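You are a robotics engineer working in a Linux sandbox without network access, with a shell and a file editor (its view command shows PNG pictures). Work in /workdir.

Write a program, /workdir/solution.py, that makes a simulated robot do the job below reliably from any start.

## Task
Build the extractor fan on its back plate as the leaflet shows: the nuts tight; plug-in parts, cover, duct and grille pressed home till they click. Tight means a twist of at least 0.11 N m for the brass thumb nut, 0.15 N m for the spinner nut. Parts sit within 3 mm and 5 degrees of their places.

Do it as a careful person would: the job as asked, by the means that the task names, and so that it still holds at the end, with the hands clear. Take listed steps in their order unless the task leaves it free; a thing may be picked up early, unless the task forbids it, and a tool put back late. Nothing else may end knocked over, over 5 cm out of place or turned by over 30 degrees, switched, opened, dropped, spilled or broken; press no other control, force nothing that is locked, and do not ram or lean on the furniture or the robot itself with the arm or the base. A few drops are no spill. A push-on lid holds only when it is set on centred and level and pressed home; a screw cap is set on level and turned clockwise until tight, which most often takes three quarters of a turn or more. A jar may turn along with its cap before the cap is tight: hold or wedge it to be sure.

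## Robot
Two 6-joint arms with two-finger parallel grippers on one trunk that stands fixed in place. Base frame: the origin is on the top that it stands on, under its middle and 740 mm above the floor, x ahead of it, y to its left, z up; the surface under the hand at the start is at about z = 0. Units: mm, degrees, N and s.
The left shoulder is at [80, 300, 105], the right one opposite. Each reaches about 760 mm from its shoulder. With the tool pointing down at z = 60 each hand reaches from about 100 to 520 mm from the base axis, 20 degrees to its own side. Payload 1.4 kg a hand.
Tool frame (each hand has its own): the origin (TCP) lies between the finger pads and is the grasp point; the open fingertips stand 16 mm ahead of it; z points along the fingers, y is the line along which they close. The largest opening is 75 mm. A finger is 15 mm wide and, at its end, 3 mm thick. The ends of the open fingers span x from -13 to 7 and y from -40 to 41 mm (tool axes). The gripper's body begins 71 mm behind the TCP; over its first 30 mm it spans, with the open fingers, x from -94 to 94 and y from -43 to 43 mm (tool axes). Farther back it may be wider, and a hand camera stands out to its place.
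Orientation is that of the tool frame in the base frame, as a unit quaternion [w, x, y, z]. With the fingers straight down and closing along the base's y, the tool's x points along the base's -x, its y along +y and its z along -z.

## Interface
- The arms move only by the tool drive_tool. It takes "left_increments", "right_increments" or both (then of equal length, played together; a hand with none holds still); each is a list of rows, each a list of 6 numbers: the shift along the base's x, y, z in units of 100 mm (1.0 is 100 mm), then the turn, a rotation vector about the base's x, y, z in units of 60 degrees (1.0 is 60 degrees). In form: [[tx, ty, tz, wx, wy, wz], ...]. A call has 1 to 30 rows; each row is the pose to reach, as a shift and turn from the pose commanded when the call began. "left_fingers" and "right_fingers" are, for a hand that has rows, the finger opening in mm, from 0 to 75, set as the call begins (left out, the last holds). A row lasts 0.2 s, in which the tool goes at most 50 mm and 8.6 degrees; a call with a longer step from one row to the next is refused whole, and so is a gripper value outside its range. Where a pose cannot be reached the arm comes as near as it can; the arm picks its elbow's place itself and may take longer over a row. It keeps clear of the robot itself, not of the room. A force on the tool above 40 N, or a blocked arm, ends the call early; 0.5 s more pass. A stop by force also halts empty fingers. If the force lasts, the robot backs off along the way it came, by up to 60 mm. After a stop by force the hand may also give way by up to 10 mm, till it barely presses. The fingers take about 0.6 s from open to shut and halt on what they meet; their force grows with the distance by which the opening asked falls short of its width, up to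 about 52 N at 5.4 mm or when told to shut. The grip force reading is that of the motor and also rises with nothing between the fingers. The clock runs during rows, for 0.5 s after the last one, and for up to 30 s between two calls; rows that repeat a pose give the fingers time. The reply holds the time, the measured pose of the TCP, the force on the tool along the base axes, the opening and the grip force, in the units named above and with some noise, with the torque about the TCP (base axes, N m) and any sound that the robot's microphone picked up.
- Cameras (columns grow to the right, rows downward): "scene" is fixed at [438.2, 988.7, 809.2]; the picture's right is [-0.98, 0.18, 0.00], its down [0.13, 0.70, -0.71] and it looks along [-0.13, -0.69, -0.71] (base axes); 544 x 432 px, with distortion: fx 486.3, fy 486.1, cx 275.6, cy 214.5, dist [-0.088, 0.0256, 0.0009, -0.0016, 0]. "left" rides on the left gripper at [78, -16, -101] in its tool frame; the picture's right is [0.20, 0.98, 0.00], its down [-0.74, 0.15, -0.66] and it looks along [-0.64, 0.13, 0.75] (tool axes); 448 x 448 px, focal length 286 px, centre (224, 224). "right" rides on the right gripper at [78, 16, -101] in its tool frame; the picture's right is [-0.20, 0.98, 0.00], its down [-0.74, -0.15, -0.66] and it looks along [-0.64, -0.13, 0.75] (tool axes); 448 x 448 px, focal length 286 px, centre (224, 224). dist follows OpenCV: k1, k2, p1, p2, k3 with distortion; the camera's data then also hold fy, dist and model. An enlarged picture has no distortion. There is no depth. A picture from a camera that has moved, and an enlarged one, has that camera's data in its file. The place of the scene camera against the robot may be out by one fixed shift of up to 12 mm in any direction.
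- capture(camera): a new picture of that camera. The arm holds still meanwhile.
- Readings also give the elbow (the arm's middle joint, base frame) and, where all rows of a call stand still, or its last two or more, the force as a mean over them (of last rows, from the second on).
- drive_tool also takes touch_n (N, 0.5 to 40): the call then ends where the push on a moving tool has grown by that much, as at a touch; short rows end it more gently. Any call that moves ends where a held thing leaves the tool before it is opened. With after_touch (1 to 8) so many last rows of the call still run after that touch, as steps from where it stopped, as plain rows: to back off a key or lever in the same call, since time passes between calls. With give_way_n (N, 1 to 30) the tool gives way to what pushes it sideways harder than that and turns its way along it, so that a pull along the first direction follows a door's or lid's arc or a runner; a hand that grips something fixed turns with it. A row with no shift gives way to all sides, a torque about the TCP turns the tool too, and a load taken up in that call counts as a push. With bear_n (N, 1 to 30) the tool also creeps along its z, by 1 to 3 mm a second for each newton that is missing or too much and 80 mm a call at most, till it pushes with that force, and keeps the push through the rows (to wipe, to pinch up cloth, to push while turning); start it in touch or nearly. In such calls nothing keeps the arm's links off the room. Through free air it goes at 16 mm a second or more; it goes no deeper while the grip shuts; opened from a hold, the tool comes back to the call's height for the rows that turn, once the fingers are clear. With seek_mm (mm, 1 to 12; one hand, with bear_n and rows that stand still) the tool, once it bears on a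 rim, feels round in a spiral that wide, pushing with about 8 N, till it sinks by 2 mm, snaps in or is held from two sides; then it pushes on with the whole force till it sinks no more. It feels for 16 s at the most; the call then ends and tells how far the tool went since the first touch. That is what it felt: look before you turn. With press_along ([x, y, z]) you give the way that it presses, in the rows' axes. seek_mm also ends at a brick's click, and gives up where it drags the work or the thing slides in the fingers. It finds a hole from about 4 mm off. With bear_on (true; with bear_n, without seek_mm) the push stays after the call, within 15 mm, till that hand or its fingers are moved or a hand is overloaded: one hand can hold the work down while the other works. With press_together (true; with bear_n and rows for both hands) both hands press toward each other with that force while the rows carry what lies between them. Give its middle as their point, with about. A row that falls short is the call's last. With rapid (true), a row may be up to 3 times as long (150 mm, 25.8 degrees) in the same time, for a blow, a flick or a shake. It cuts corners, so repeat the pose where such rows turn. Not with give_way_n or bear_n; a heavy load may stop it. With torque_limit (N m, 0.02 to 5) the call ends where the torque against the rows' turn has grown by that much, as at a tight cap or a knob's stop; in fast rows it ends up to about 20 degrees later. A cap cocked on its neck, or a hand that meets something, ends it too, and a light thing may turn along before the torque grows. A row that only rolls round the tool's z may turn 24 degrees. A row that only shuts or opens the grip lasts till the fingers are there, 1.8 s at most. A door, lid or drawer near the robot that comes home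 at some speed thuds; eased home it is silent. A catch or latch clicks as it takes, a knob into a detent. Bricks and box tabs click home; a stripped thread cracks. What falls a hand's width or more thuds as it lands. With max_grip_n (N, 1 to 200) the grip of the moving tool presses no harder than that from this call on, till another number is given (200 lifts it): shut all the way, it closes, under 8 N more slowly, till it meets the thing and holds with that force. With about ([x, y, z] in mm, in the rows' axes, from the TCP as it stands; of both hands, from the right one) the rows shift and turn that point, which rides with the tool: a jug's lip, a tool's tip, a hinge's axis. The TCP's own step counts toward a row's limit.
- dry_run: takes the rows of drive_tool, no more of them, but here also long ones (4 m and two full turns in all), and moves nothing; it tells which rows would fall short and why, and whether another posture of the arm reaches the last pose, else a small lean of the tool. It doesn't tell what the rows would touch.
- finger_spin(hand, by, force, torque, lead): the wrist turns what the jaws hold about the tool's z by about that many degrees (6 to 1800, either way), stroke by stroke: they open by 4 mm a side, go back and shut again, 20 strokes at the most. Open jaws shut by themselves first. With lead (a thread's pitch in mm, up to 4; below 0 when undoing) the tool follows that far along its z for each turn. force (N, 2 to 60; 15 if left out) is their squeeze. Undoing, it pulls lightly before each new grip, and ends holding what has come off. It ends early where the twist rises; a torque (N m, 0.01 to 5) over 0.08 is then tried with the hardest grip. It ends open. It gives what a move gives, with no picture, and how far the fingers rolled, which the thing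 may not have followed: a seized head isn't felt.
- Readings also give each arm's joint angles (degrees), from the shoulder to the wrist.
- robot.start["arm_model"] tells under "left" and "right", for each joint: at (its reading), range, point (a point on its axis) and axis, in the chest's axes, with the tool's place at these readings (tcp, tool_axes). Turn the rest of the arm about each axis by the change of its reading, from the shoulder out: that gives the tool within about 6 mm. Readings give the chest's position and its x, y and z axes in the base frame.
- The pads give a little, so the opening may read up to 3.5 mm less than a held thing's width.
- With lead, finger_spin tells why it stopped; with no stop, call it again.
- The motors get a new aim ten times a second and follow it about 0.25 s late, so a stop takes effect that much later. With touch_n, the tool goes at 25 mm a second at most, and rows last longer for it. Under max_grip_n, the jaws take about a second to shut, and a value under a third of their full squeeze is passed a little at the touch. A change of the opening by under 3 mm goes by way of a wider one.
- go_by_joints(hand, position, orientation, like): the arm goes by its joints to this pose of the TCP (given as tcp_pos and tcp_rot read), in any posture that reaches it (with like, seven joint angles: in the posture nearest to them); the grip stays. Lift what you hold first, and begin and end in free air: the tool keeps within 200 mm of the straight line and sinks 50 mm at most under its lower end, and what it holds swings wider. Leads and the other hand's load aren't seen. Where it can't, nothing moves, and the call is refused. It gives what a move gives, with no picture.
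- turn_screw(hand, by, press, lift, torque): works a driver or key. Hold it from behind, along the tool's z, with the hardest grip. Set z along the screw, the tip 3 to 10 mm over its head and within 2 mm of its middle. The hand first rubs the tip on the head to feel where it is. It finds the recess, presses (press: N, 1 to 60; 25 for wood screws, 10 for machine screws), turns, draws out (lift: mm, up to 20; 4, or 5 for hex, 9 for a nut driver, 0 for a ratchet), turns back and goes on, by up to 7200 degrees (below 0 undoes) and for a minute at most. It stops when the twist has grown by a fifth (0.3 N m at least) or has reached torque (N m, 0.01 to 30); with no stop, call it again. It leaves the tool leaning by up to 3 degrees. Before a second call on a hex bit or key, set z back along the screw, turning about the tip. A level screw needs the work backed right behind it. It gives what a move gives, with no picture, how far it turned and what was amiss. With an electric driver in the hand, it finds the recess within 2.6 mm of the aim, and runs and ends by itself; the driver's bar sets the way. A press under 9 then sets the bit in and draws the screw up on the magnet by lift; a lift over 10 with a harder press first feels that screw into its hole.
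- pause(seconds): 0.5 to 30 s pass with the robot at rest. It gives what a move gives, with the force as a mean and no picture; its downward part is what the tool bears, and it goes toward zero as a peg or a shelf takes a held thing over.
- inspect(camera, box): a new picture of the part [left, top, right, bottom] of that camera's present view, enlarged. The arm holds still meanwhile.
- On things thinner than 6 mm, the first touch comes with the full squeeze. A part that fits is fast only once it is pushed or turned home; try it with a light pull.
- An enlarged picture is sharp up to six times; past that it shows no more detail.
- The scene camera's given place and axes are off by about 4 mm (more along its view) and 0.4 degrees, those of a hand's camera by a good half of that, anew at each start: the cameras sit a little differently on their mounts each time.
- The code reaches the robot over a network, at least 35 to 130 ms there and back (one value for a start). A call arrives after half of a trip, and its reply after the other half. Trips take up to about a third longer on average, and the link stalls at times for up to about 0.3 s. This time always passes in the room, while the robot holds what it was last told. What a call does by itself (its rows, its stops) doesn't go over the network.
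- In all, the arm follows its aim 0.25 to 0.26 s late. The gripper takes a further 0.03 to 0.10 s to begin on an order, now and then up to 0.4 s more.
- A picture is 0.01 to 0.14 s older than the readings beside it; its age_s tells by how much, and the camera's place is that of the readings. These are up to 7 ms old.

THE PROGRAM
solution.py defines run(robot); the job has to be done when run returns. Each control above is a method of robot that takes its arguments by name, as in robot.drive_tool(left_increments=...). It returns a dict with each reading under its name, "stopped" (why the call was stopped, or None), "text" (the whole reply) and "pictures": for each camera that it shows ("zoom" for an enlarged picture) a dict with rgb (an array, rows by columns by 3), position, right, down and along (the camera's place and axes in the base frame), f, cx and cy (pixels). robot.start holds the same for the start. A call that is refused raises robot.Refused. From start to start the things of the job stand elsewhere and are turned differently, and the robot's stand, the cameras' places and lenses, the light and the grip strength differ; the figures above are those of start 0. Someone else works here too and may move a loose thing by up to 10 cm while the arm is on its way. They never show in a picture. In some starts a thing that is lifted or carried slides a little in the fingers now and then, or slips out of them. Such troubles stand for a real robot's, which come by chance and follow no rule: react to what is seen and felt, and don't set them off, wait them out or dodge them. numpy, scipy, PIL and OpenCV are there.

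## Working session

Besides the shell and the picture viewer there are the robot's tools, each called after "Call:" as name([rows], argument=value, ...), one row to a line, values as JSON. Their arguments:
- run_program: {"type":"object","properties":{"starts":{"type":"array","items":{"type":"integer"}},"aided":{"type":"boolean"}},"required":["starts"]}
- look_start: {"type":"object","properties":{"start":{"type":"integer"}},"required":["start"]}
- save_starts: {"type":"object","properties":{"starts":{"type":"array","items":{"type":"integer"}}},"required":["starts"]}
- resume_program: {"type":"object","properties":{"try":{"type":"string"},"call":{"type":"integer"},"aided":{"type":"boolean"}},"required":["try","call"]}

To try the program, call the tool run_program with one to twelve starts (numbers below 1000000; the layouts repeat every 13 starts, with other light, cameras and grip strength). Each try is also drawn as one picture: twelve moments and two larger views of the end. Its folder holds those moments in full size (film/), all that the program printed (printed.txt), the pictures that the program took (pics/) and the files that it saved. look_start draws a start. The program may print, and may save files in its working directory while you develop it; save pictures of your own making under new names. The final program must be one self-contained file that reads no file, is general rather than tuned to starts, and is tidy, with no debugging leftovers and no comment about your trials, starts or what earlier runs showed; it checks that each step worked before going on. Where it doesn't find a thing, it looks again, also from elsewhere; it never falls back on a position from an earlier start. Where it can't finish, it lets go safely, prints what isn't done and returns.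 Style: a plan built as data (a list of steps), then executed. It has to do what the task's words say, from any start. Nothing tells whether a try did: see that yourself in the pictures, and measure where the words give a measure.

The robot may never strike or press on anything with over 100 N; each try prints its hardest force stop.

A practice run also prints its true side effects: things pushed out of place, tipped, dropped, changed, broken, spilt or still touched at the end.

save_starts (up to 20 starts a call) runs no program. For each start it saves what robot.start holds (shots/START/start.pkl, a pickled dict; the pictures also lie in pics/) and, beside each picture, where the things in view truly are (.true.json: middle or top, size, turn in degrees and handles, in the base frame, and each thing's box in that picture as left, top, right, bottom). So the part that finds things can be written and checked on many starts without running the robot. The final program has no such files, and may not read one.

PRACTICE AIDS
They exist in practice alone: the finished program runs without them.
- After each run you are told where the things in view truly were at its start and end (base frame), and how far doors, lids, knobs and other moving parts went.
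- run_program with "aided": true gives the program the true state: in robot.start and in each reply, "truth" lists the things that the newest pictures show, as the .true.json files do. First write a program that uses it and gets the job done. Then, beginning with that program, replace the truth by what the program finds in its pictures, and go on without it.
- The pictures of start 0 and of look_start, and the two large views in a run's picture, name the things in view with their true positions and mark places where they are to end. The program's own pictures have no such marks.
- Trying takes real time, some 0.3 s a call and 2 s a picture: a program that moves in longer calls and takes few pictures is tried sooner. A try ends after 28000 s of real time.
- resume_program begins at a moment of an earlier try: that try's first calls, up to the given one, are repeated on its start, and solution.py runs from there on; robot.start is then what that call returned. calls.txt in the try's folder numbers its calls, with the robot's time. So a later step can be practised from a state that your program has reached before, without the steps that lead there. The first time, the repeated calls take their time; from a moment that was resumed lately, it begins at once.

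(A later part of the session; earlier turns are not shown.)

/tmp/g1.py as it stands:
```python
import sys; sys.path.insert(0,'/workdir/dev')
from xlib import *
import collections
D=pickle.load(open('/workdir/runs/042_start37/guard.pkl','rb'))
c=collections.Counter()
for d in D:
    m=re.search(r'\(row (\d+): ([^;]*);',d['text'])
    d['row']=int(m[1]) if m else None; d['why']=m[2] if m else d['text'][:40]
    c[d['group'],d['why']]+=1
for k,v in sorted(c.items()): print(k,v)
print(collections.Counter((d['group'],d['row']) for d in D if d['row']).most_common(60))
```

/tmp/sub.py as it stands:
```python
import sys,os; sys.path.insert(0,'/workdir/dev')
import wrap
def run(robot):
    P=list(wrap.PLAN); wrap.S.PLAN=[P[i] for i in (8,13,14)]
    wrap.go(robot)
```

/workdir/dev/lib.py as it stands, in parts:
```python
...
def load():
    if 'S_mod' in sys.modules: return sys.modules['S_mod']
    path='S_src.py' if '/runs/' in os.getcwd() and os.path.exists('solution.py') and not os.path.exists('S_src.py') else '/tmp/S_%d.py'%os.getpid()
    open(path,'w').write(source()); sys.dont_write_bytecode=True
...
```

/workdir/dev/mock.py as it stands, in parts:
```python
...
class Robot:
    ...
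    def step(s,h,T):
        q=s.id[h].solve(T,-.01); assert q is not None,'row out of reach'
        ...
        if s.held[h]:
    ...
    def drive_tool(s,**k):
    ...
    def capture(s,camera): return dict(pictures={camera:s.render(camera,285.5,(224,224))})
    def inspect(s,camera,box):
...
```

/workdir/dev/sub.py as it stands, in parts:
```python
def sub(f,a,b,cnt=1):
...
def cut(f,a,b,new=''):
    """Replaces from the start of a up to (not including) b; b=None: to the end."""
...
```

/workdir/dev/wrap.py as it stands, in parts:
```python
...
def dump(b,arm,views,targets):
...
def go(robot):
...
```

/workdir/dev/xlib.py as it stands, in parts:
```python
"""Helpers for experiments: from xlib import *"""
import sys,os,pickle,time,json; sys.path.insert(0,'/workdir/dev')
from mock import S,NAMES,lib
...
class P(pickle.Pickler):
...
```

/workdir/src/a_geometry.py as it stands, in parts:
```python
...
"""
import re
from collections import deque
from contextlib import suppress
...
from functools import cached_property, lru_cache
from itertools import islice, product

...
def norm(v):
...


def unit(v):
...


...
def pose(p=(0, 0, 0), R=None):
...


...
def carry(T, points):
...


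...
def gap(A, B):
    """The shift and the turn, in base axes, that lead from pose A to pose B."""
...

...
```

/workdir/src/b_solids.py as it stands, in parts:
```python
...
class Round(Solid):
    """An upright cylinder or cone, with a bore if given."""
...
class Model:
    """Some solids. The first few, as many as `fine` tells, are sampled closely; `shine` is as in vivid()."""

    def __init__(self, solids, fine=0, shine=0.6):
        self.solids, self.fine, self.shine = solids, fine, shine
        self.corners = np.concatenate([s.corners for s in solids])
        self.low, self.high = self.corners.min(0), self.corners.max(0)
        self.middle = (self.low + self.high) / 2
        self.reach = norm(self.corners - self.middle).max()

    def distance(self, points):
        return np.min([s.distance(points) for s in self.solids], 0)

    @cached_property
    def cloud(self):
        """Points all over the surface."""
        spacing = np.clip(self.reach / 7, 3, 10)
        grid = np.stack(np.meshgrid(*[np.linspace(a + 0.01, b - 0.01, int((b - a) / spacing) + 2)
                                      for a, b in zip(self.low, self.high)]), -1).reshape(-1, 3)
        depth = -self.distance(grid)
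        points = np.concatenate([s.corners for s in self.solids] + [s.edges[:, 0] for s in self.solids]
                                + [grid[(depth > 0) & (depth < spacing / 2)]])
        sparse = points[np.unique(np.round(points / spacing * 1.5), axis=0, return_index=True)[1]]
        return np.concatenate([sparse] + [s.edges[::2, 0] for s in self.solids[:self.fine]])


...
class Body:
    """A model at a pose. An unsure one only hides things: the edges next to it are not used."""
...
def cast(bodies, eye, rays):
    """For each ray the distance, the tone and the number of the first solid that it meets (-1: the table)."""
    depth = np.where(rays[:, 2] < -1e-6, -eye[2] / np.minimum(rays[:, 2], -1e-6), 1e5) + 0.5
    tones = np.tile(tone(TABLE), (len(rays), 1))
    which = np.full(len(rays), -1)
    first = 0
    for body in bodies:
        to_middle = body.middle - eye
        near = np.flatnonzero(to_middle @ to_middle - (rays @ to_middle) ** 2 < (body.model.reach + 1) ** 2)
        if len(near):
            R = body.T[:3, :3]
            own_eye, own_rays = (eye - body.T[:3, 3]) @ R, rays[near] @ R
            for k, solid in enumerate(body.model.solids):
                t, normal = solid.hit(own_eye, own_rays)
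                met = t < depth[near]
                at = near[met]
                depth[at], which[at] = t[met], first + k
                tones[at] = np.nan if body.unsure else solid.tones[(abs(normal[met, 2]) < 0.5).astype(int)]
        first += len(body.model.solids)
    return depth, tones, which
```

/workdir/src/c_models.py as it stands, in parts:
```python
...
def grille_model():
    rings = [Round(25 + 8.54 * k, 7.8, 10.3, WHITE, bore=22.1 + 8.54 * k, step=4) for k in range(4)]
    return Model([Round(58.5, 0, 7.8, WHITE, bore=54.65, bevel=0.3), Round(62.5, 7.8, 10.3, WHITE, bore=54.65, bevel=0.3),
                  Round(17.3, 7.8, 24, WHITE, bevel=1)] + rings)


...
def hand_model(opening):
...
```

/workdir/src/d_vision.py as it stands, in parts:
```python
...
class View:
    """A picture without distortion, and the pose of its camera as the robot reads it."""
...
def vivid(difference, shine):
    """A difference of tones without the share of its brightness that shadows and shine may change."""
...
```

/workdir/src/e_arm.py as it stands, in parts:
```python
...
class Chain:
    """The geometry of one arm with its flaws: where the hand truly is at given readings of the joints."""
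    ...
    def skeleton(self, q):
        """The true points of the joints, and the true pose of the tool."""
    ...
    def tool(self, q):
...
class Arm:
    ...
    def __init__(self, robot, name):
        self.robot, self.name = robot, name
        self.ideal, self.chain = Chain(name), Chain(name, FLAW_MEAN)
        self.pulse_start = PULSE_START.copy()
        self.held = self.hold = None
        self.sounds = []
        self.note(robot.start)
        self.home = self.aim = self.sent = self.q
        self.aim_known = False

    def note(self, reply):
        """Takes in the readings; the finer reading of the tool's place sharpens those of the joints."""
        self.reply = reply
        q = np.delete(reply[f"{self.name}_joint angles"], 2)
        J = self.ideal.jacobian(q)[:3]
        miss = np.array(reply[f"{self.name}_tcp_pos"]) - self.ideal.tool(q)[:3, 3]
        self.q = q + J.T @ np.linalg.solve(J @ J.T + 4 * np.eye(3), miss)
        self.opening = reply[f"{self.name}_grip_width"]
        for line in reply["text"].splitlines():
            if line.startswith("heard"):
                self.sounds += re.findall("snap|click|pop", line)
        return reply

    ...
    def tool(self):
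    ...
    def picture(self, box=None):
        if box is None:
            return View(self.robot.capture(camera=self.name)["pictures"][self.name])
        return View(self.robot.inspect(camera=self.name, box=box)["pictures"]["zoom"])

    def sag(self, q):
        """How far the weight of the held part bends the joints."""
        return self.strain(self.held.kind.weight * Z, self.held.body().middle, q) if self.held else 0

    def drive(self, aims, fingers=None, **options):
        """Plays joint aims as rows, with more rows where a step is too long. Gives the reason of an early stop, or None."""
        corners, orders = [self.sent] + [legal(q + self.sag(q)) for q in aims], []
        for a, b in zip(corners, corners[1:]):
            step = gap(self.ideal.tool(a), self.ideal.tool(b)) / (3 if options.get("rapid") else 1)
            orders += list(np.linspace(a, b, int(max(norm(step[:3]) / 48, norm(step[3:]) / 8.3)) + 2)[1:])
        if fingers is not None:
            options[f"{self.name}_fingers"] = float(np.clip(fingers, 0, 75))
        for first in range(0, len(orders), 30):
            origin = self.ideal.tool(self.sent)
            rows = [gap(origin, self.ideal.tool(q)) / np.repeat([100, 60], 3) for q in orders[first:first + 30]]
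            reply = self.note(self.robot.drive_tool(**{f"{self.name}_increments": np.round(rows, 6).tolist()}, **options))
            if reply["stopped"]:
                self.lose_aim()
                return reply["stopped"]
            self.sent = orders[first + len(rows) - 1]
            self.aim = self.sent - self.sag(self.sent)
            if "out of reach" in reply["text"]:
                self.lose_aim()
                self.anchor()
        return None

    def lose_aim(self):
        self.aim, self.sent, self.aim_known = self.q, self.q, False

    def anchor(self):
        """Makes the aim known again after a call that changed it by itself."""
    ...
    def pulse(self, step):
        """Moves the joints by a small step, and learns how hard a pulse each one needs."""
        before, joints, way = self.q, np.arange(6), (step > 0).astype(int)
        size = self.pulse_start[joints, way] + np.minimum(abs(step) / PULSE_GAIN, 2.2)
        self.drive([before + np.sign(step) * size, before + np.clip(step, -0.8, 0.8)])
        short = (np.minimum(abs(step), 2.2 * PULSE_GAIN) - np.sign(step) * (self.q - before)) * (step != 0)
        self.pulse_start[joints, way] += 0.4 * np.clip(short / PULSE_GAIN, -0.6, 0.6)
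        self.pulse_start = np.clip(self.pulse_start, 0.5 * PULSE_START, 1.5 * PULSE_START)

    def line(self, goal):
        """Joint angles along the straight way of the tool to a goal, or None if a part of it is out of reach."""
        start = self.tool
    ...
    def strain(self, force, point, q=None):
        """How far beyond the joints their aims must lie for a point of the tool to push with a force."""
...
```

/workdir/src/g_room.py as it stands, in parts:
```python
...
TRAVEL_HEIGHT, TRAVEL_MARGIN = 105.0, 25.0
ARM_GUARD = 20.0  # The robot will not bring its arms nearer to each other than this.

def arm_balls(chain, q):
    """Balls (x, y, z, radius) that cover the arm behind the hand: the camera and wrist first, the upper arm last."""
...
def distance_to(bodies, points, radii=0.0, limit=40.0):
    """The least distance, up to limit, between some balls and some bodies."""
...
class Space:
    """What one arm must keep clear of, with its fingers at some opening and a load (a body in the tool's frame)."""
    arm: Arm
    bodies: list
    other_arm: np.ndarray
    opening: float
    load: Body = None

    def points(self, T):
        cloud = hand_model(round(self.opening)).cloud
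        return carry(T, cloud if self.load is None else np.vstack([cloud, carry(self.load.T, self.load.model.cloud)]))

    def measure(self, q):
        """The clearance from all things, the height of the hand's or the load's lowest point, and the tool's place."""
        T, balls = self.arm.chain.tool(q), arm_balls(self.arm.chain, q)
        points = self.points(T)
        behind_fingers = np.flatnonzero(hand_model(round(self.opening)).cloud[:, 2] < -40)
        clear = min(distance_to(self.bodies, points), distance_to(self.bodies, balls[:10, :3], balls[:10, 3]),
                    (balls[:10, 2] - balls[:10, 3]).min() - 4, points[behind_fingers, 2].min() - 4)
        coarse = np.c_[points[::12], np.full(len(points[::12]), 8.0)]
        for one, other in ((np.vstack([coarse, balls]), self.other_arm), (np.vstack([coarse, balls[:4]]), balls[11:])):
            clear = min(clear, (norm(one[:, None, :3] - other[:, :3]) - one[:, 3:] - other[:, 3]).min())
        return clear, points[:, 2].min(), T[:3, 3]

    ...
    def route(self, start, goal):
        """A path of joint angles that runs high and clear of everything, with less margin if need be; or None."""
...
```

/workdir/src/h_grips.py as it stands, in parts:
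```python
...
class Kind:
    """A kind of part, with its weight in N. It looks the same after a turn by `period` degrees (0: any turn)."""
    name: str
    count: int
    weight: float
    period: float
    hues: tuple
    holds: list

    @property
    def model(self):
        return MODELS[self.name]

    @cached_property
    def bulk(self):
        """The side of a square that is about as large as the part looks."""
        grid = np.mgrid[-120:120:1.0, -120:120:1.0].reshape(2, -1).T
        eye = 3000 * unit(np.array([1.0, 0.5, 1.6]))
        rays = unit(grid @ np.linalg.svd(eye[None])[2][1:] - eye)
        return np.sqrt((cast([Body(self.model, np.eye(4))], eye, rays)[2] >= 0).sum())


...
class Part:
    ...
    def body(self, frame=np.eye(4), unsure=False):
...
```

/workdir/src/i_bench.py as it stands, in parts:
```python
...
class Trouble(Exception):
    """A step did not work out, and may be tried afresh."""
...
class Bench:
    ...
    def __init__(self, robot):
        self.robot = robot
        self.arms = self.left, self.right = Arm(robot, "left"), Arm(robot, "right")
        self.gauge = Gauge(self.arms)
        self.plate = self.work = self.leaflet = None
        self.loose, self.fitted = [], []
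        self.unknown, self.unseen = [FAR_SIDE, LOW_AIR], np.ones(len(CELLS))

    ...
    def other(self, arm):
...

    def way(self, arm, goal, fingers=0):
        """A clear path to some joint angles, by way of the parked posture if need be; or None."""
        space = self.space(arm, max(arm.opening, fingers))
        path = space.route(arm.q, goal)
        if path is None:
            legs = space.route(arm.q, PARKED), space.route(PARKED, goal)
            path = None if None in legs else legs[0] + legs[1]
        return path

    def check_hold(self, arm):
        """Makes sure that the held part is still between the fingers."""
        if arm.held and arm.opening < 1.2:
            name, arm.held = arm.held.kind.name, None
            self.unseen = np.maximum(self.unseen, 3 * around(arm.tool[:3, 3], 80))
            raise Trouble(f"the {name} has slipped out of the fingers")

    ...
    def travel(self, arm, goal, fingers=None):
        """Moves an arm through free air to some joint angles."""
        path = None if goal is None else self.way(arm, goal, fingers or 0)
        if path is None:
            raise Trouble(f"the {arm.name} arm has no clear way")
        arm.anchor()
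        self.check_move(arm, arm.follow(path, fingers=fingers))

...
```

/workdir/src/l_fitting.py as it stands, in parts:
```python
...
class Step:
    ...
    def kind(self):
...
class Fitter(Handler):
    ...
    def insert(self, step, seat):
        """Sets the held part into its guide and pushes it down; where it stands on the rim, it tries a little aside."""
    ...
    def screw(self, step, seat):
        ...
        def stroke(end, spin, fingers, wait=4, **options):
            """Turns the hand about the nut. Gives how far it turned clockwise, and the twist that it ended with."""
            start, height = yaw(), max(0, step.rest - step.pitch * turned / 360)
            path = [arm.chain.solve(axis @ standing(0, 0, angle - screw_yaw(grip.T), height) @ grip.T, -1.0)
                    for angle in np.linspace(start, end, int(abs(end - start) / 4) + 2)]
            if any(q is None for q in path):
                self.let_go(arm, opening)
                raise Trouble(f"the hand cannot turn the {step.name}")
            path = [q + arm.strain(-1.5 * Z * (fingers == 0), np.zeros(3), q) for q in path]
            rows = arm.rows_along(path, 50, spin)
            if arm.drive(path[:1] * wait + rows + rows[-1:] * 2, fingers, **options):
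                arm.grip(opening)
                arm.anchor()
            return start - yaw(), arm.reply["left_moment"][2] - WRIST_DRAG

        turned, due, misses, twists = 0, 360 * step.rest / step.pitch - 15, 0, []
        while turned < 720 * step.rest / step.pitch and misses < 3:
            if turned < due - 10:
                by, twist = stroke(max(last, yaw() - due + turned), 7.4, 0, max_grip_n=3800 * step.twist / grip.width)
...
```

```bash
cd /workdir; cat > /tmp/g2.py <<'EOF'
exec(open('/tmp/g1.py').read().split('for k,v in sorted')[0])
rows=[]
hm=hand_model(36)
def feats(name,q,oq):
    ch=Chain(name); oc=Chain('right' if name=='left' else 'left')
    T=ch.tool(q); balls=arm_balls(ch,q); ob=arm_balls(oc,oq)
    pts=carry(T,hm.cloud); coarse=np.c_[pts[::12],np.full(len(pts[::12]),8.)]
    dd=lambda one,other:(norm(one[:,None,:3]-other[:,:3])-one[:,3:]-other[:,3]).min()
    def db(b): return min(distance_to([b],pts,0,150),distance_to([b],balls[:10,:3],balls[:10,3],150))
    return [dd(np.vstack([coarse,balls[:4]]),balls[11:]),dd(np.vstack([coarse,balls]),ob),db(Body(ARM_FOOT,pose(ch.base))),db(Body(ARM_FOOT,pose(oc.base))),db(Body(MAST,np.eye(4)))]
for d in D:
    n=d['row'] or 31
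    for i in range(max(0,n-6),min(n,30)):
        bad=i==n-1
        if bad and 'joint' in d['why']: continue
        rows.append((d['why'] if bad else 'ok',d['group'],d['arm'],d['qs'][i],d['other'],feats(d['arm'],d['qs'][i],d['other'])))
pickle.dump(rows,open('/tmp/guard_rows.pkl','wb'))
F=np.array([r[5] for r in rows]); why=np.array([r[0] for r in rows])
np.set_printoptions(precision=0,suppress=True,linewidth=200)
print('ok percentiles 0,1,5',np.percentile(F[why=='ok'],[0,1,5],axis=0))
print('other arm refusals, other-arm distance',np.sort(F[why=='the arm would meet the other arm'][:,1]))
for r in rows:
    if 'body' in r[0] and np.random.rand()<.35: print(r[1],r[3],np.array(r[5]))
EOF
python /tmp/g2.py
```

```text
ok percentiles 0,1,5 [[-12. -35. -14.  -3. -31.]
 [ -6.  -9.  -3.   4. -18.]
 [  6.  27.   6.  25.  -6.]]
other arm refusals, other-arm distance [-29. -24. -23. -23. -20. -20. -13. -11.  -9.  -7.  -5.  -4.  -2.   0.   1.   1.   5.   5.   8.  10.  13.  14.  14.  17.  18.  18.  18.  23.  25.  26.  31.  31.  32.  34.  37.  43.]
own [ 36. -22. 138.  57.  87. -22.] [  4. 394.  -9. 150. 150.]
own [ 75. -58. 141.  79. 118.  74.] [ 28. 438.  -7. 150. 141.]
own [-63. -46. 139.  62.  71. -36.] [  6. 350. -10. 150. 125.]
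own [ 57. -57. 136.  82.  56. -59.] [  1. 404.  -3. 150. 115.]
own [ 84. -19. 135.  63.  89. -18.] [ -6. 319.   4. 150.  45.]
own [-41. -55. 138.  75.  58. -54.] [  5. 390. -10. 150. 131.]
own [ -8. -24. 135.  69.  90. -18.] [-10. 484.  20. 150. 150.]
own [-40. -41. 143.  69.  95.  34.] [ 26. 405.   7. 150. 150.]
own [-17. -12. 131.  76.  91.  -1.] [ -6. 484.  38. 150. 150.]
own [ 76. -27. 139.  53.  90.   3.] [  6. 306. -11. 150.  52.]
own [ -9.   9. 137.  72. 104. -14.] [-12. 511.  13. 150. 150.]
own [ 37.  -6. 133.  75.  84.   6.] [  3. 407.  22. 150. 150.]
own [-143.  -29.  145.   75.   75.   39.] [ 12. 443.  -6. 150. 150.]
own [107. -18. 142.  63. 102. -54.] [ 53. 346.  21. 150.  45.]
own [ 85. -55. 159.  38. 115.  30.] [ 63. 349.   9. 150.  78.]
own [-16. -59. 134.  75.  66. -34.] [ -8. 473.  13. 150. 150.]
own [ 75. -30. 143.  69.  98. -39.] [ 21. 376.   9. 150.  95.]
own [ 37. -30. 151.  75. 119. -47.] [ 12. 452.  -5. 150. 150.]
own [  5. -32. 165.  64. 151. 109.] [  6. 511. -22. 150. 150.]
own [ 64. -50. 143.  76. 110.  95.] [ 27. 385.   3. 150.  90.]
own [-23. -39. 142.  53.  94.   9.] [  5. 448. -19. 150. 150.]
own [ 25. -54. 147.  45. 106.  17.] [ 31. 477.  -4. 150. 150.]
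own [ 53. -50. 140.  62.  46. -53.] [ 27. 363.  -6. 150.  84.]
own [ 94. -43. 142.  80. 104.  95.] [ 28. 413.  -2. 150. 115.]
own [-27.  -4. 134.  68.  94.  -9.] [-13. 496.  10. 150. 150.]
own [ 52.  11. 132.  69.  69.  29.] [ 67. 338.  15. 150.  80.]
own [-31. -42. 138.  53.  91.   0.] [  7. 425.  -7. 150. 150.]
own [ 59. -59. 137.  78.  93.   9.] [-10. 424.   3. 150. 132.]
own [100. -13. 137.  45. 100.  45.] [108. 266.  69. 150.  -8.]
own [ 65.   4. 154.  58. 121. -32.] [ 10. 353.  -2. 150.  83.]
own [-68. -34. 144.  73.  84.  51.] [ 33. 376.  -1. 150. 150.]
own [ 51. -46. 143.  78. 113.  81.] [ 28. 408. -10. 150. 105.]
own [ 59. -38. 148.  64. 104.  72.] [ 44. 400.  14. 150.  89.]
own [-50. -35. 143.  43.  78. -22.] [ 31. 398.   4. 150. 150.]
own [ 77. -50. 153.  65. 145.  77.] [ 33. 434.  -5. 150. 135.]
own [-134.  -42.  138.   85.   28.  -92.] [ 32. 407.   2. 150. 150.]
own [ 29. -48. 158.  31. 113.  27.] [ 74. 467.  21. 150. 150.]
own [-81. -52. 142.  77.  84.  89.] [ 27. 320.   2. 150.  96.]
own [100. -33. 144.  73. 105. -44.] [ 21. 376.   3. 150.  80.]
own [   6.  -47.  145.   81.   90. -106.] [  4. 492. -19. 150. 150.]
own [-41. -39. 150.  74.  68.  71.] [ 19. 406.  -6. 150. 150.]
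own [ 15. -59. 135.  81.  95.  53.] [ 23. 433.  -2. 150. 141.]
own [ 64.   7. 145.  68. 111. -24.] [ -1. 328.   4. 150.  88.]
own [ 77. -24. 145.  67.  99. -40.] [ 22. 365.  12. 150.  81.]
own [-126.  -20.  139.   72.   76.   27.] [ 40. 443.  19. 150. 150.]
own [101. -18. 135.  78.  99. -12.] [-16. 327.  13. 150.  52.]
own [-29. -46. 142.  73.  98.  65.] [ 40. 430.   3. 150. 150.]
own [-105.    0.  144.   63.   58.   41.] [ 62. 514.  20. 150. 150.]
own [ 74. -10. 150.  61. 126. -50.] [ 44. 353.  18. 150.  70.]
own [-48. -42. 142.  77.  75. -86.] [ 24. 388.   4. 150. 150.]
own [-82. -39. 146.  77.  78.  60.] [ 25. 353.  -6. 150. 138.]
own [114. -12. 105.  80. 114. -49.] [120. 273. 122. 150. -13.]
other [ 93.   2.  90.  78.  83. -46.] [132. 188. 142. 150. -19.]
other [ 97.  11.  80.  76. 115.  52.] [192. 134. 150. 144. -30.]
other [ 84.  33.  78.  40.  75. -25.] [230.  10. 150.  15.  72.]
other [ 94.  14.  77.  69. 123.  43.] [198. 110. 150. 124. -27.]
other [ 88.  16. 124. -22.  91.   1.] [269.  76. 137.  37.   9.]
other [ 91.  19. 119. -19. 111.  13.] [270.  55. 144.  33.  10.]
other [ 92.  -3. 116.  16. 120.  24.] [228. 122. 150. 117. -16.]
other [107.  -4. 111.  41. 135.  33.] [182. 166. 127. 136. -36.]
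other [ 95.   3.  89.  82. 104.  81.] [172. 205. 150. 150. -30.]
other [ 95.  50.  57.  78. 103. -61.] [187.  48. 150.  28.  12.]
other [114. -12. 105.  80. 151.  85.] [161. 254. 144. 150.   5.]
other [105.  -7. 117.  26. 124.  29.] [203. 156. 145. 129. -30.]
other [ 79.  43.  61.  57.  63. -55.] [244.   2. 150.  11.  91.]
other [ 98.  -7.  99.  81. 139.  93.] [166. 247. 150. 150. -24.]
other [ 90.  40.  81.  40. 137.  67.] [248.  52. 150.  15.  38.]
other [ 96.   5.  87.  81.  89. -65.] [165. 193. 150. 150. -19.]
other [ 79.   2. 142. -12.  55. -26.] [197. 164.  92. 102.   2.]
other [100.   9.  84.  82. 103. -69.] [174. 186. 150. 150. -17.]
mast [ 88.  -3.  99.  78. 120.  82.] [172. 241. 150. 150. -25.]
mast [95.  6. 96. 84. 86.  8.] [ 71. 203. 111. 150. -16.]
mast [117. -12. 105.  80. 107.  31.] [ 91. 284.  99. 150.  -4.]
mast [ 81. -12. 105.  80.  51.  94.] [147. 259. 132. 150.  -7.]
mast [104. -31. 145.  60.  95.  45.] [ 59. 347.  22. 150.  52.]
mast [120. -12. 105.  80. 116.  56.] [135. 273. 117. 150. -13.]
mast [107. -24. 142.  67. 102. -57.] [ 45. 359.  34. 150.  56.]
mast [104.  -6. 101.  82.  88.   2.] [ 59. 258. 106. 150. -15.]
mast [110. -12. 105.  80. 127.  95.] [158. 264. 138. 150.   0.]
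mast [102.   3. 108.  84. 112. -21.] [ 56. 226. 100. 150. -18.]
```

```bash
cd /workdir; cat > /tmp/g3.py <<'EOF'
import sys; sys.path.insert(0,'/workdir/dev')
from xlib import *
from scipy.optimize import minimize
rows=pickle.load(open('/tmp/guard_rows.pkl','rb'))
np.set_printoptions(precision=0,suppress=True,linewidth=200)
# mirror everything to the left arm
ch=Chain('left'); oc=Chain('right')
sk=[ch.skeleton(r[3]) for r in rows]; P=np.array([s[0] for s in sk]); T=np.array([s[1] for s in sk])
O=oc.skeleton(rows[0][4]); bad=np.array([r[0]!='ok' for r in rows]); why=np.array([r[0] for r in rows]); F=np.array([r[5] for r in rows])
def seg(p,a,b):
    d=b-a; t=np.clip(((p-a)*d).sum(-1)/(d*d).sum(-1),0,1); return norm(p-a-t[...,None]*d)
def report(name,d,sel):
    print(name,'bad',np.percentile(d[sel&bad],[0,10,50,90,97,100]),'ok',np.percentile(d[sel&~bad],[0,.3,1,3,10]))
def fitit(fun,x0,sel):
    def loss(x):
        d=fun(x); return np.logaddexp(0,np.where(bad,d,-d)/2)[sel].sum()+1e-4*((x-x0)**2).sum()
    r=minimize(loss,x0,method='BFGS',options=dict(maxiter=150)); return r.x,r.fun
own=(F[:,4]>45)&(F[:,1]>100)&(F[:,3]>100)
def f_own(x):
    S=x[:20].reshape(5,4); C=np.einsum('nij,kj->nki',T[:,:3,:3],S[:,:3])+T[:,None,:3,3]
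    d1=seg(C,np.array([60,300,0.]),np.array([60,300,x[20]]))-x[21]
    d2=seg(C,P[:,None,0],P[:,None,1])-x[22]
    return (np.minimum(d1,d2)-S[:,3]).min(1)
x0=np.array([0,0,0,20, -30,0,-50,40, -60,0,-90,45, 80,-16,-108,25, -44,0,-130,45, 100,55,35.])
x,l=fitit(f_own,x0,own); print(x[:20].reshape(5,4),x[20:],l); report('own',f_own(x),own)
S=x[:20].reshape(5,4); C=np.einsum('nij,kj->nki',T[:,:3,:3],S[:,:3])+T[:,None,:3,3]
sh=np.linspace(0,1,9)[None,:,None]
fore=P[:,None,1]+(P[:,None,2]-P[:,None,1])*sh; wr=P[:,None,2]+(P[:,None,3]-P[:,None,2])*sh
mast=(F[:,0]>45)&(F[:,2]>45)&(F[:,1]>70)&(F[:,3]>70)
def f_mast(x):
    a,b=np.array([x[0],0,0]),np.array([x[0],0,x[1]]); c=np.array([x[5],0,480])
    dist=lambda p:np.minimum(seg(p,a,b)-x[2],seg(p,b,c)-x[6])
    return np.minimum((dist(C)-S[:,3]).min(1),np.minimum(dist(fore).min(1)-x[3],dist(wr).min(1)-x[4]))
x2,l=fitit(f_mast,np.array([0,100,45,35,35,-110,30.]),mast); print(x2,l); report('mast',f_mast(x2),mast)
oth=(F[:,4]>45)&(F[:,0]>45)&(F[:,2]>45)
OC=carry(O[1],S[:,:3]*(1,-1,1))
def f_oth(y):
    def dist(p): return np.min([seg(p,np.array([60,-300,0.]),np.array([60,-300,x[20]]))-y[0],seg(p,O[0][0],O[0][1])-y[1],seg(p,O[0][1],O[0][2])-y[2],seg(p,O[0][2],O[0][3])-y[3],(norm(p[...,None,:]-OC)-S[:,3]).min(-1)-y[4]],0)
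    return np.minimum((dist(C)-S[:,3]).min(1),np.minimum(dist(fore).min(1)-y[5],dist(wr).min(1)-y[6]))
x3,l=fitit(f_oth,np.array([x[21],x[22]+15,45,45,15,35,35.]),oth); print(x3,l); report('other',f_oth(x3),oth)
EOF
python /tmp/g3.py
```

```text
[[  -7.   -6.   -4.    9.]
 [ -22.   -1.  -76.   57.]
 [ -66.  -10.  -95.   54.]
 [  87.  -18. -108.   18.]
 [ -45.   -3. -130.   43.]] [92. 63. 31.] 325.3296792345363
own bad [-28. -16.  -2.  12.  26.  82.] ok [-11.  -6.  -2.   1.   7.]
[  -7.   47.   48.   35.   38. -156.   31.] 300.1384296513142
mast bad [-32. -15.  -1.  17.  23. 149.] ok [-16.  -9.  -6.   1.  13.]
[ 73.  32.  77.  45. -51.  35.  35.] 440.87316881243225
other bad [-25. -10.   7.  27.  37. 426.] ok [-13. -10.  -5.   3.  16.]
```

```bash
cd /workdir; cat > /tmp/g4.py <<'EOF'
exec(open('/tmp/g1.py').read().split('for k,v in sorted')[0])
np.set_printoptions(precision=0,suppress=True,linewidth=200)
for d in D:
    if 'joint' in d['why']: print(d['arm'][0],d['row'],d['qs'][d['row']-2] if d['row']>1 else '',d['qs'][d['row']-1],d['text'][28:170]) if np.random.rand()<.4 else 0
EOF
python /tmp/g4.py | tail -16
```

```text
l 4 [-100.  -12.  105.   80.   57.   63.] [-131.  -12.  105.   80.   47.   83.] row 4, 23, 24, 25, 26, 27, 28, 29, 30 (row 4: joint 4 at its end (1 is at the shoulder); short by 117.0 mm and 287.0 degrees; no clear posture
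l 4 [ 99. -12. 105.  80. 127. -58.] [136. -12. 105.  80. 139. -78.] row 4, 5, 6, 7, 8, 9, 10, 11, 12, 13, 14, 15, 16, 17, 18, 19, 20, 21, 22, 23, 24, 25, 26, 27, 28, 29, 30 (row 4: joint 4 at its end (1 is at t
r 4 [ 95. -12. 105.  80. 111. -47.] [130. -12. 105.  80. 118. -62.]  row 4, 5, 6, 7, 8, 9, 10, 11, 12, 13, 14, 15, 16, 17, 18, 19, 20, 21, 22, 23, 24, 25, 26, 27, 28, 29, 30 (row 4: joint 4 at its end (1 is at 
r 4 [-105.  -12.  105.   80.   70.   45.] [-137.  -12.  105.   80.   63.   60.]  row 4, 5, 6, 7, 8, 9, 10, 11, 12, 16, 17, 18, 19, 20, 21, 22, 23, 24, 25, 26, 27, 28, 29, 30 (row 4: joint 4 at its end (1 is at the shoulder
r 4 [ 64. -12. 105.  80.  89. -71.] [ 89. -12. 105.  80.  89. -94.]  row 4, 5, 6, 7, 8, 9, 10, 11, 12, 13, 14, 15, 16, 17, 18, 19, 20, 21, 22, 23, 24, 25, 26, 27, 28, 29, 30 (row 4: joint 4, 6 at its end (1 is 
l 4 [ 65. -12. 105.  80.  95. -81.] [  90.  -12.  105.   80.   97. -108.] row 4, 5, 6, 7, 8, 9, 10, 11, 12, 13, 14, 15, 16, 17, 18, 19, 20, 21, 22, 23, 24, 25, 26, 27, 28, 29, 30 (row 4: joint 6 at its end (1 is at t
l 4 [ 54. -12. 105.  80.  62. -79.] [  76.  -12.  105.   80.   52. -106.] row 4, 5, 6, 7, 8, 9, 10, 11, 12, 13, 14, 15, 16, 17, 18, 19, 20, 21, 22, 23, 24, 25, 26, 27, 28, 29, 30 (row 4: joint 4 at its end (1 is at t
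l 4 [ 72. -12. 105.  80. 118. -74.] [100. -12. 105.  80. 127. -99.] row 4, 5, 6, 7, 8, 9, 10, 11, 12, 13, 14, 15, 16, 17, 18, 19, 20, 21, 22, 23, 24, 25, 26, 27, 28, 29, 30 (row 4: joint 4 at its end (1 is at t
l 4 [ 77. -12. 105.  80. 122. -61.] [106. -12. 105.  80. 133. -82.] row 4, 8, 9, 10, 11, 12, 13, 14, 15, 16, 17, 18, 19, 20, 21, 22, 23, 24, 25, 26, 27, 28, 29, 30 (row 4: joint 4 at its end (1 is at the should
l 4 [ 72. -12. 105.  80. 101. -64.] [ 99. -12. 105.  80. 104. -85.] row 4, 5, 6, 7, 8, 9, 10, 11, 12, 13, 14, 15, 16, 17, 18, 19, 20, 21, 22, 23, 24, 25, 26, 27, 28, 29, 30 (row 4: joint 6 at its end (1 is at t
r 4 [ 76. -12. 105.  80. 113. -67.] [105. -12. 105.  80. 120. -89.]  row 4, 5, 6, 7, 8, 9, 10, 11, 12, 13, 14, 15, 16, 17, 18, 19, 20, 21, 22, 23, 24, 25, 26, 27, 28, 29, 30 (row 4: joint 4 at its end (1 is at 
l 4 [ 66. -12. 105.  80. 108. -66.] [ 91. -12. 105.  80. 113. -89.] row 4, 5, 6, 7, 8, 9, 10, 11, 12, 13, 14, 15, 16, 17, 18, 19, 20, 21, 22, 23, 24, 25, 26, 27, 28, 29, 30 (row 4: joint 4 at its end (1 is at t
r 4 [ 56. -12. 105.  80.  78. -72.] [ 78. -12. 105.  80.  74. -95.]  row 4, 5, 6, 7, 8, 9, 10, 11, 12, 13, 14, 15, 16, 17, 18, 19, 20, 21, 22, 23, 24, 25, 26, 27, 28, 29, 30 (row 4: joint 4 at its end (1 is at 
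l 4 [ 79. -12. 105.  80. 113. -59.] [108. -12. 105.  80. 120. -79.] row 4, 5, 6, 7, 8, 9, 10, 11, 12, 13, 14, 15, 16, 17, 18, 19, 20, 21, 22, 23, 24, 25, 26, 27, 28, 29, 30 (row 4: joint 4 at its end (1 is at t
r 3 [ 58. -12. 105.  80.  93. -56.] [ 91. -12. 105.  80.  95. -85.]  row 3, 4, 5, 6, 7, 8, 9, 10, 11, 12, 13, 14, 15, 16, 17, 18, 19, 20, 21, 22, 23, 24, 25, 26, 27, 28, 29, 30 (row 3: joint 4, 6 at its end (1 
l 4 [102. -12. 105.  80. 112. -56.] [139. -12. 105.  80. 120. -74.] row 4, 5, 6, 7, 8, 9, 10, 11, 12, 13, 14, 15, 16, 17, 18, 19, 20, 21, 22, 23, 24, 25, 26, 27, 28, 29, 30 (row 4: joint 4 at its end (1 is at t
```

```bash
cd /workdir; cat dev/sub.py; cat dev/lib.py | head -30; sed -n 40,120p src/a_geometry.py | grep -n "^def " ; cat > /tmp/e1.py <<'EOF'
import sys; sys.path.insert(0,'/workdir/dev')
from sub import sub,cut
sub('a','from itertools import islice, product','from heapq import heappop, heappush\nfrom itertools import islice, product')
# --- solids: veil
sub('b','''    """Some solids. The first few, as many as `fine` tells, are sampled closely; `shine` is as in vivid()."""

    def __init__(self, solids, fine=0, shine=0.6):
        self.solids, self.fine, self.shine = solids, fine, shine
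''','''    """Some solids. The first few, as many as `fine` tells, are sampled closely; `shine` is as in vivid().

    The solids of the `veil` close the gaps through which an unsure body lets nothing be seen clearly.
    """

    def __init__(self, solids, fine=0, shine=0.6, veil=()):
        self.solids, self.fine, self.shine, self.veil = solids, fine, shine, list(veil)
''')
sub('b','''        to_middle = body.middle - eye
''','''        solids, to_middle = body.model.solids + body.unsure * body.model.veil, body.middle - eye
''')
sub('b','for k, solid in enumerate(body.model.solids):','for k, solid in enumerate(solids):')
sub('b','first += len(body.model.solids)','first += len(solids)')
sub('c','''                  Round(17.3, 7.8, 24, WHITE, bevel=1)] + rings)''','''                  Round(17.3, 7.8, 24, WHITE, bevel=1)] + rings, veil=[Round(58, 7.8, 10.3, WHITE)])''')
# --- arm
sub('e','''        self.held = self.hold = None
        self.sounds = []
        self.note(robot.start)
        self.home = self.aim = self.sent = self.q
        self.aim_known = False
''','''        self.droop = np.zeros(6)
        self.held = self.hold = self.taken_from = None
        self.catches = 0
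        self.note(robot.start)
        self.lose_aim()

    def listen(self, reply):
        """Counts the catches that are heard to take, less those that let go."""
        for line in reply["text"].splitlines():
            if line.startswith("heard"):
                self.catches += line.count("snap") + line.count("click") - line.count("pop")
        return reply
''')
cut('e','''        for line in reply["text"].splitlines():
            if line.startswith("heard"):
                self.sounds +=''','''    @property
    def tool(self):''','''        return self.listen(reply)

''')
sub('a','import re\n','')
sub('e','''            return View(self.robot.capture(camera=self.name)["pictures"][self.name])
        return View(self.robot.inspect(camera=self.name, box=box)["pictures"]["zoom"])''','''            return View(self.listen(self.robot.capture(camera=self.name))["pictures"][self.name])
        return View(self.listen(self.robot.inspect(camera=self.name, box=box))["pictures"]["zoom"])''')
sub('e','''        """How far the weight of the held part bends the joints."""
        return self.strain(self.held.kind.weight * Z, self.held.body().middle, q) if self.held else 0
''','''        """How far the arm's own weight and that of the held part bend the joints."""
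        return self.droop + (self.strain(self.held.kind.weight * Z, self.held.body().middle, q) if self.held else 0)

    def increments(self, path):
        """The argument that gives a path of joint angles as rows; their turn runs on past a half circle."""
        origin, rows = self.ideal.tool(self.sent), [np.zeros(6)]
        for q in path:
            row = gap(origin, self.ideal.tool(q))
            if row[3:] @ rows[-1][3:] < -90 ** 2:
                row[3:] -= 360 * unit(row[3:])
            rows.append(row)
        return {f"{self.name}_increments": np.round(rows[1:] / np.repeat([100, 60], 3), 6).tolist()}

    def allows(self, path):
        """Whether the robot, which keeps clear of itself, would follow a path of joint angles."""
        with suppress(self.robot.Refused):
            rows = self.increments(path[::-1][::len(path) // 30 + 1][::-1])
            return "fall short" not in self.listen(self.robot.dry_run(**rows))["text"]
        return True
''')
cut('e','''        for first in range(0, len(orders), 30):''','''    def lose_aim(self):''','''        for chunk in (orders[first:first + 30] for first in range(0, len(orders), 30)):
            reply = self.note(self.robot.drive_tool(**self.increments(chunk), **options))
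            if reply["stopped"]:
                self.lose_aim()
                return reply["stopped"]
            self.sent, self.aim = chunk[-1], chunk[-1] - self.sag(chunk[-1])
            if "out of reach" in reply["text"]:
                self.lose_aim()
                self.anchor()
                if abs(self.q - chunk[-1]).max() > 10:
                    return "it fell short"
        return None

''')
sub('e','''        """Moves the joints by a small step, and learns how hard a pulse each one needs."""''','''        """Moves the joints by a small step. Learns how hard a pulse each one needs, and how much it droops."""''')
sub('e','''        self.pulse_start = np.clip(self.pulse_start, 0.5 * PULSE_START, 1.5 * PULSE_START)
''','''        self.pulse_start = np.clip(self.pulse_start, 0.5 * PULSE_START, 1.5 * PULSE_START)
        crept = (self.q - before) * (step == 0)
        self.droop = np.clip(self.droop - (crept + 0.5 * FRICTION * np.sign(crept)) * (abs(crept) > 0.15), -2, 2)
''')
# --- room
sub('g','ARM_GUARD = 20.0 ','ARM_GUARD = 45.0 ')
sub('g','''    load: Body = None
''','''    load: Body = None
    floor: float = 4.0
''')
sub('g','''                    (balls[:10, 2] - balls[:10, 3]).min() - 4, points[behind_fingers, 2].min() - 4)''','''                    min((balls[:10, 2] - balls[:10, 3]).min(), points[behind_fingers, 2].min()) - self.floor)''')
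# --- bench
sub('i','''        self.plate = self.work = self.leaflet = None
''','''        self.plate = self.work = self.leaflet = self.table = None
''')
cut('i','''    def way(self, arm, goal, fingers=0):''','''    def check_hold(self, arm):''','''    def ways(self, arm, goal, fingers):
        """Clear paths to some joint angles: straight there, and by way of the parked posture."""
        space = self.space(arm, max(arm.opening, fingers))
        for stops in ([goal], [PARKED, goal]) if goal is not None else ():
            legs = [space.route(start, end) for start, end in zip([arm.q] + stops, stops)]
            if None not in legs:
                yield sum(legs, [])

    def way(self, arm, goal, fingers=0, beyond=()):
        """A clear path that the robot allows, as it does the postures beyond its end; or None."""
        return next((path for path in self.ways(arm, goal, fingers) if arm.allows([*path, *beyond])), None)

''')
sub('i','''        path = None if goal is None else self.way(arm, goal, fingers or 0)
        if path is None:
            raise Trouble(f"the {arm.name} arm has no clear way")
        arm.anchor()
''','''        arm.anchor()
        path = self.way(arm, goal, fingers or 0) or next(self.ways(arm, goal, fingers or 0), None)
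        if path is None:
            raise Trouble(f"the {arm.name} arm has no clear way")
        arm.droop = np.zeros(6)
''')
EOF
python /tmp/e1.py; grep -n "home" src/*.py | head
```

```text
def sub(f,a,b,cnt=1):
    f='/workdir/src/'+[x for x in __import__('os').listdir('/workdir/src') if x.startswith(f)][0]
    s=open(f).read(); assert a in s,(f,a); open(f,'w').write(s.replace(a,b) if cnt==0 else s.replace(a,b,cnt))
def cut(f,a,b,new=''):
    """Replaces from the start of a up to (not including) b; b=None: to the end."""
    f='/workdir/src/'+[x for x in __import__('os').listdir('/workdir/src') if x.startswith(f)][0]
    s=open(f).read(); i=s.index(a); j=len(s) if b is None else s.index(b,i+1); open(f,'w').write(s[:i]+new+s[j:]); return s[i:j]
import glob,types,sys,os,numpy as np,cv2,importlib.util
from PIL import Image
def source(): return ''.join(open(f).read() for f in sorted(glob.glob('/workdir/src/*.py')))
def load():
    if 'S_mod' in sys.modules: return sys.modules['S_mod']
    path='S_src.py' if '/runs/' in os.getcwd() and os.path.exists('solution.py') and not os.path.exists('S_src.py') else '/tmp/S_%d.py'%os.getpid()
    open(path,'w').write(source()); sys.dont_write_bytecode=True
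    spec=importlib.util.spec_from_file_location('S_mod',os.path.abspath(path)); m=importlib.util.module_from_spec(spec); sys.modules['S_mod']=m; spec.loader.exec_module(m); return m
np.set_printoptions(precision=2,suppress=True,linewidth=200)
def overlay(S,view,cam,targets,others,scale=1,col=(0,255,255),im=None):
    if im is None: im=cv2.resize(view.rgb,None,fx=scale,fy=scale,interpolation=cv2.INTER_CUBIC)
    for t in targets:
        e=S.expected_edges(view,cam,t,[x for x in targets if x is not t]+others)
        if not len(e.points): continue
        for p in e.pixels(cam)[0]:
            x,y=np.round((p+.5)*scale-.5).astype(int); im[y,x]=col
            if scale>=2: im[y-1:y+1,x-1:x+1]=col
    return im
def sheet(ims,out,cols=3):
    h=max(i.shape[0] for i in ims);w=max(i.shape[1] for i in ims);rows=-(-len(ims)//cols)
    W=np.zeros((h*rows,w*cols,3),np.uint8)
    for k,i in enumerate(ims): W[k//cols*h:k//cols*h+i.shape[0],k%cols*w:k%cols*w+i.shape[1]]=i
    Image.fromarray(W).save(out)
4:def pose(p=(0, 0, 0), R=None):
12:def standing(x, y, yaw=0.0, z=0.0):
16:def inverse(T):
20:def carry(T, points):
24:def twist(step):
29:def twist_of(T):
33:def shifted(T, by):
37:def gap(A, B):
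42:def between(A, B, share):
47:def yaw_of(T):
51:def tilt_of(T):
55:def wrap(angle, period=360.0):
59:def heading(degrees):
64:def adjust(misses, state, rounds=4):
src/f_gauge.py:64:        misses += [(chain.tool(arm.home)[:3, 3] - arm.ideal.tool(arm.home)[:3, 3]) / 3 for arm, chain in chains.items()]
src/l_fitting.py:50:    """Brings parts home on the plate with the left hand. `work` is the plate's pose as that hand sees it just now."""
src/l_fitting.py:256:        """Presses a part home with the fingertips; were it gripped, its snap would pry its guide off the plate."""
```

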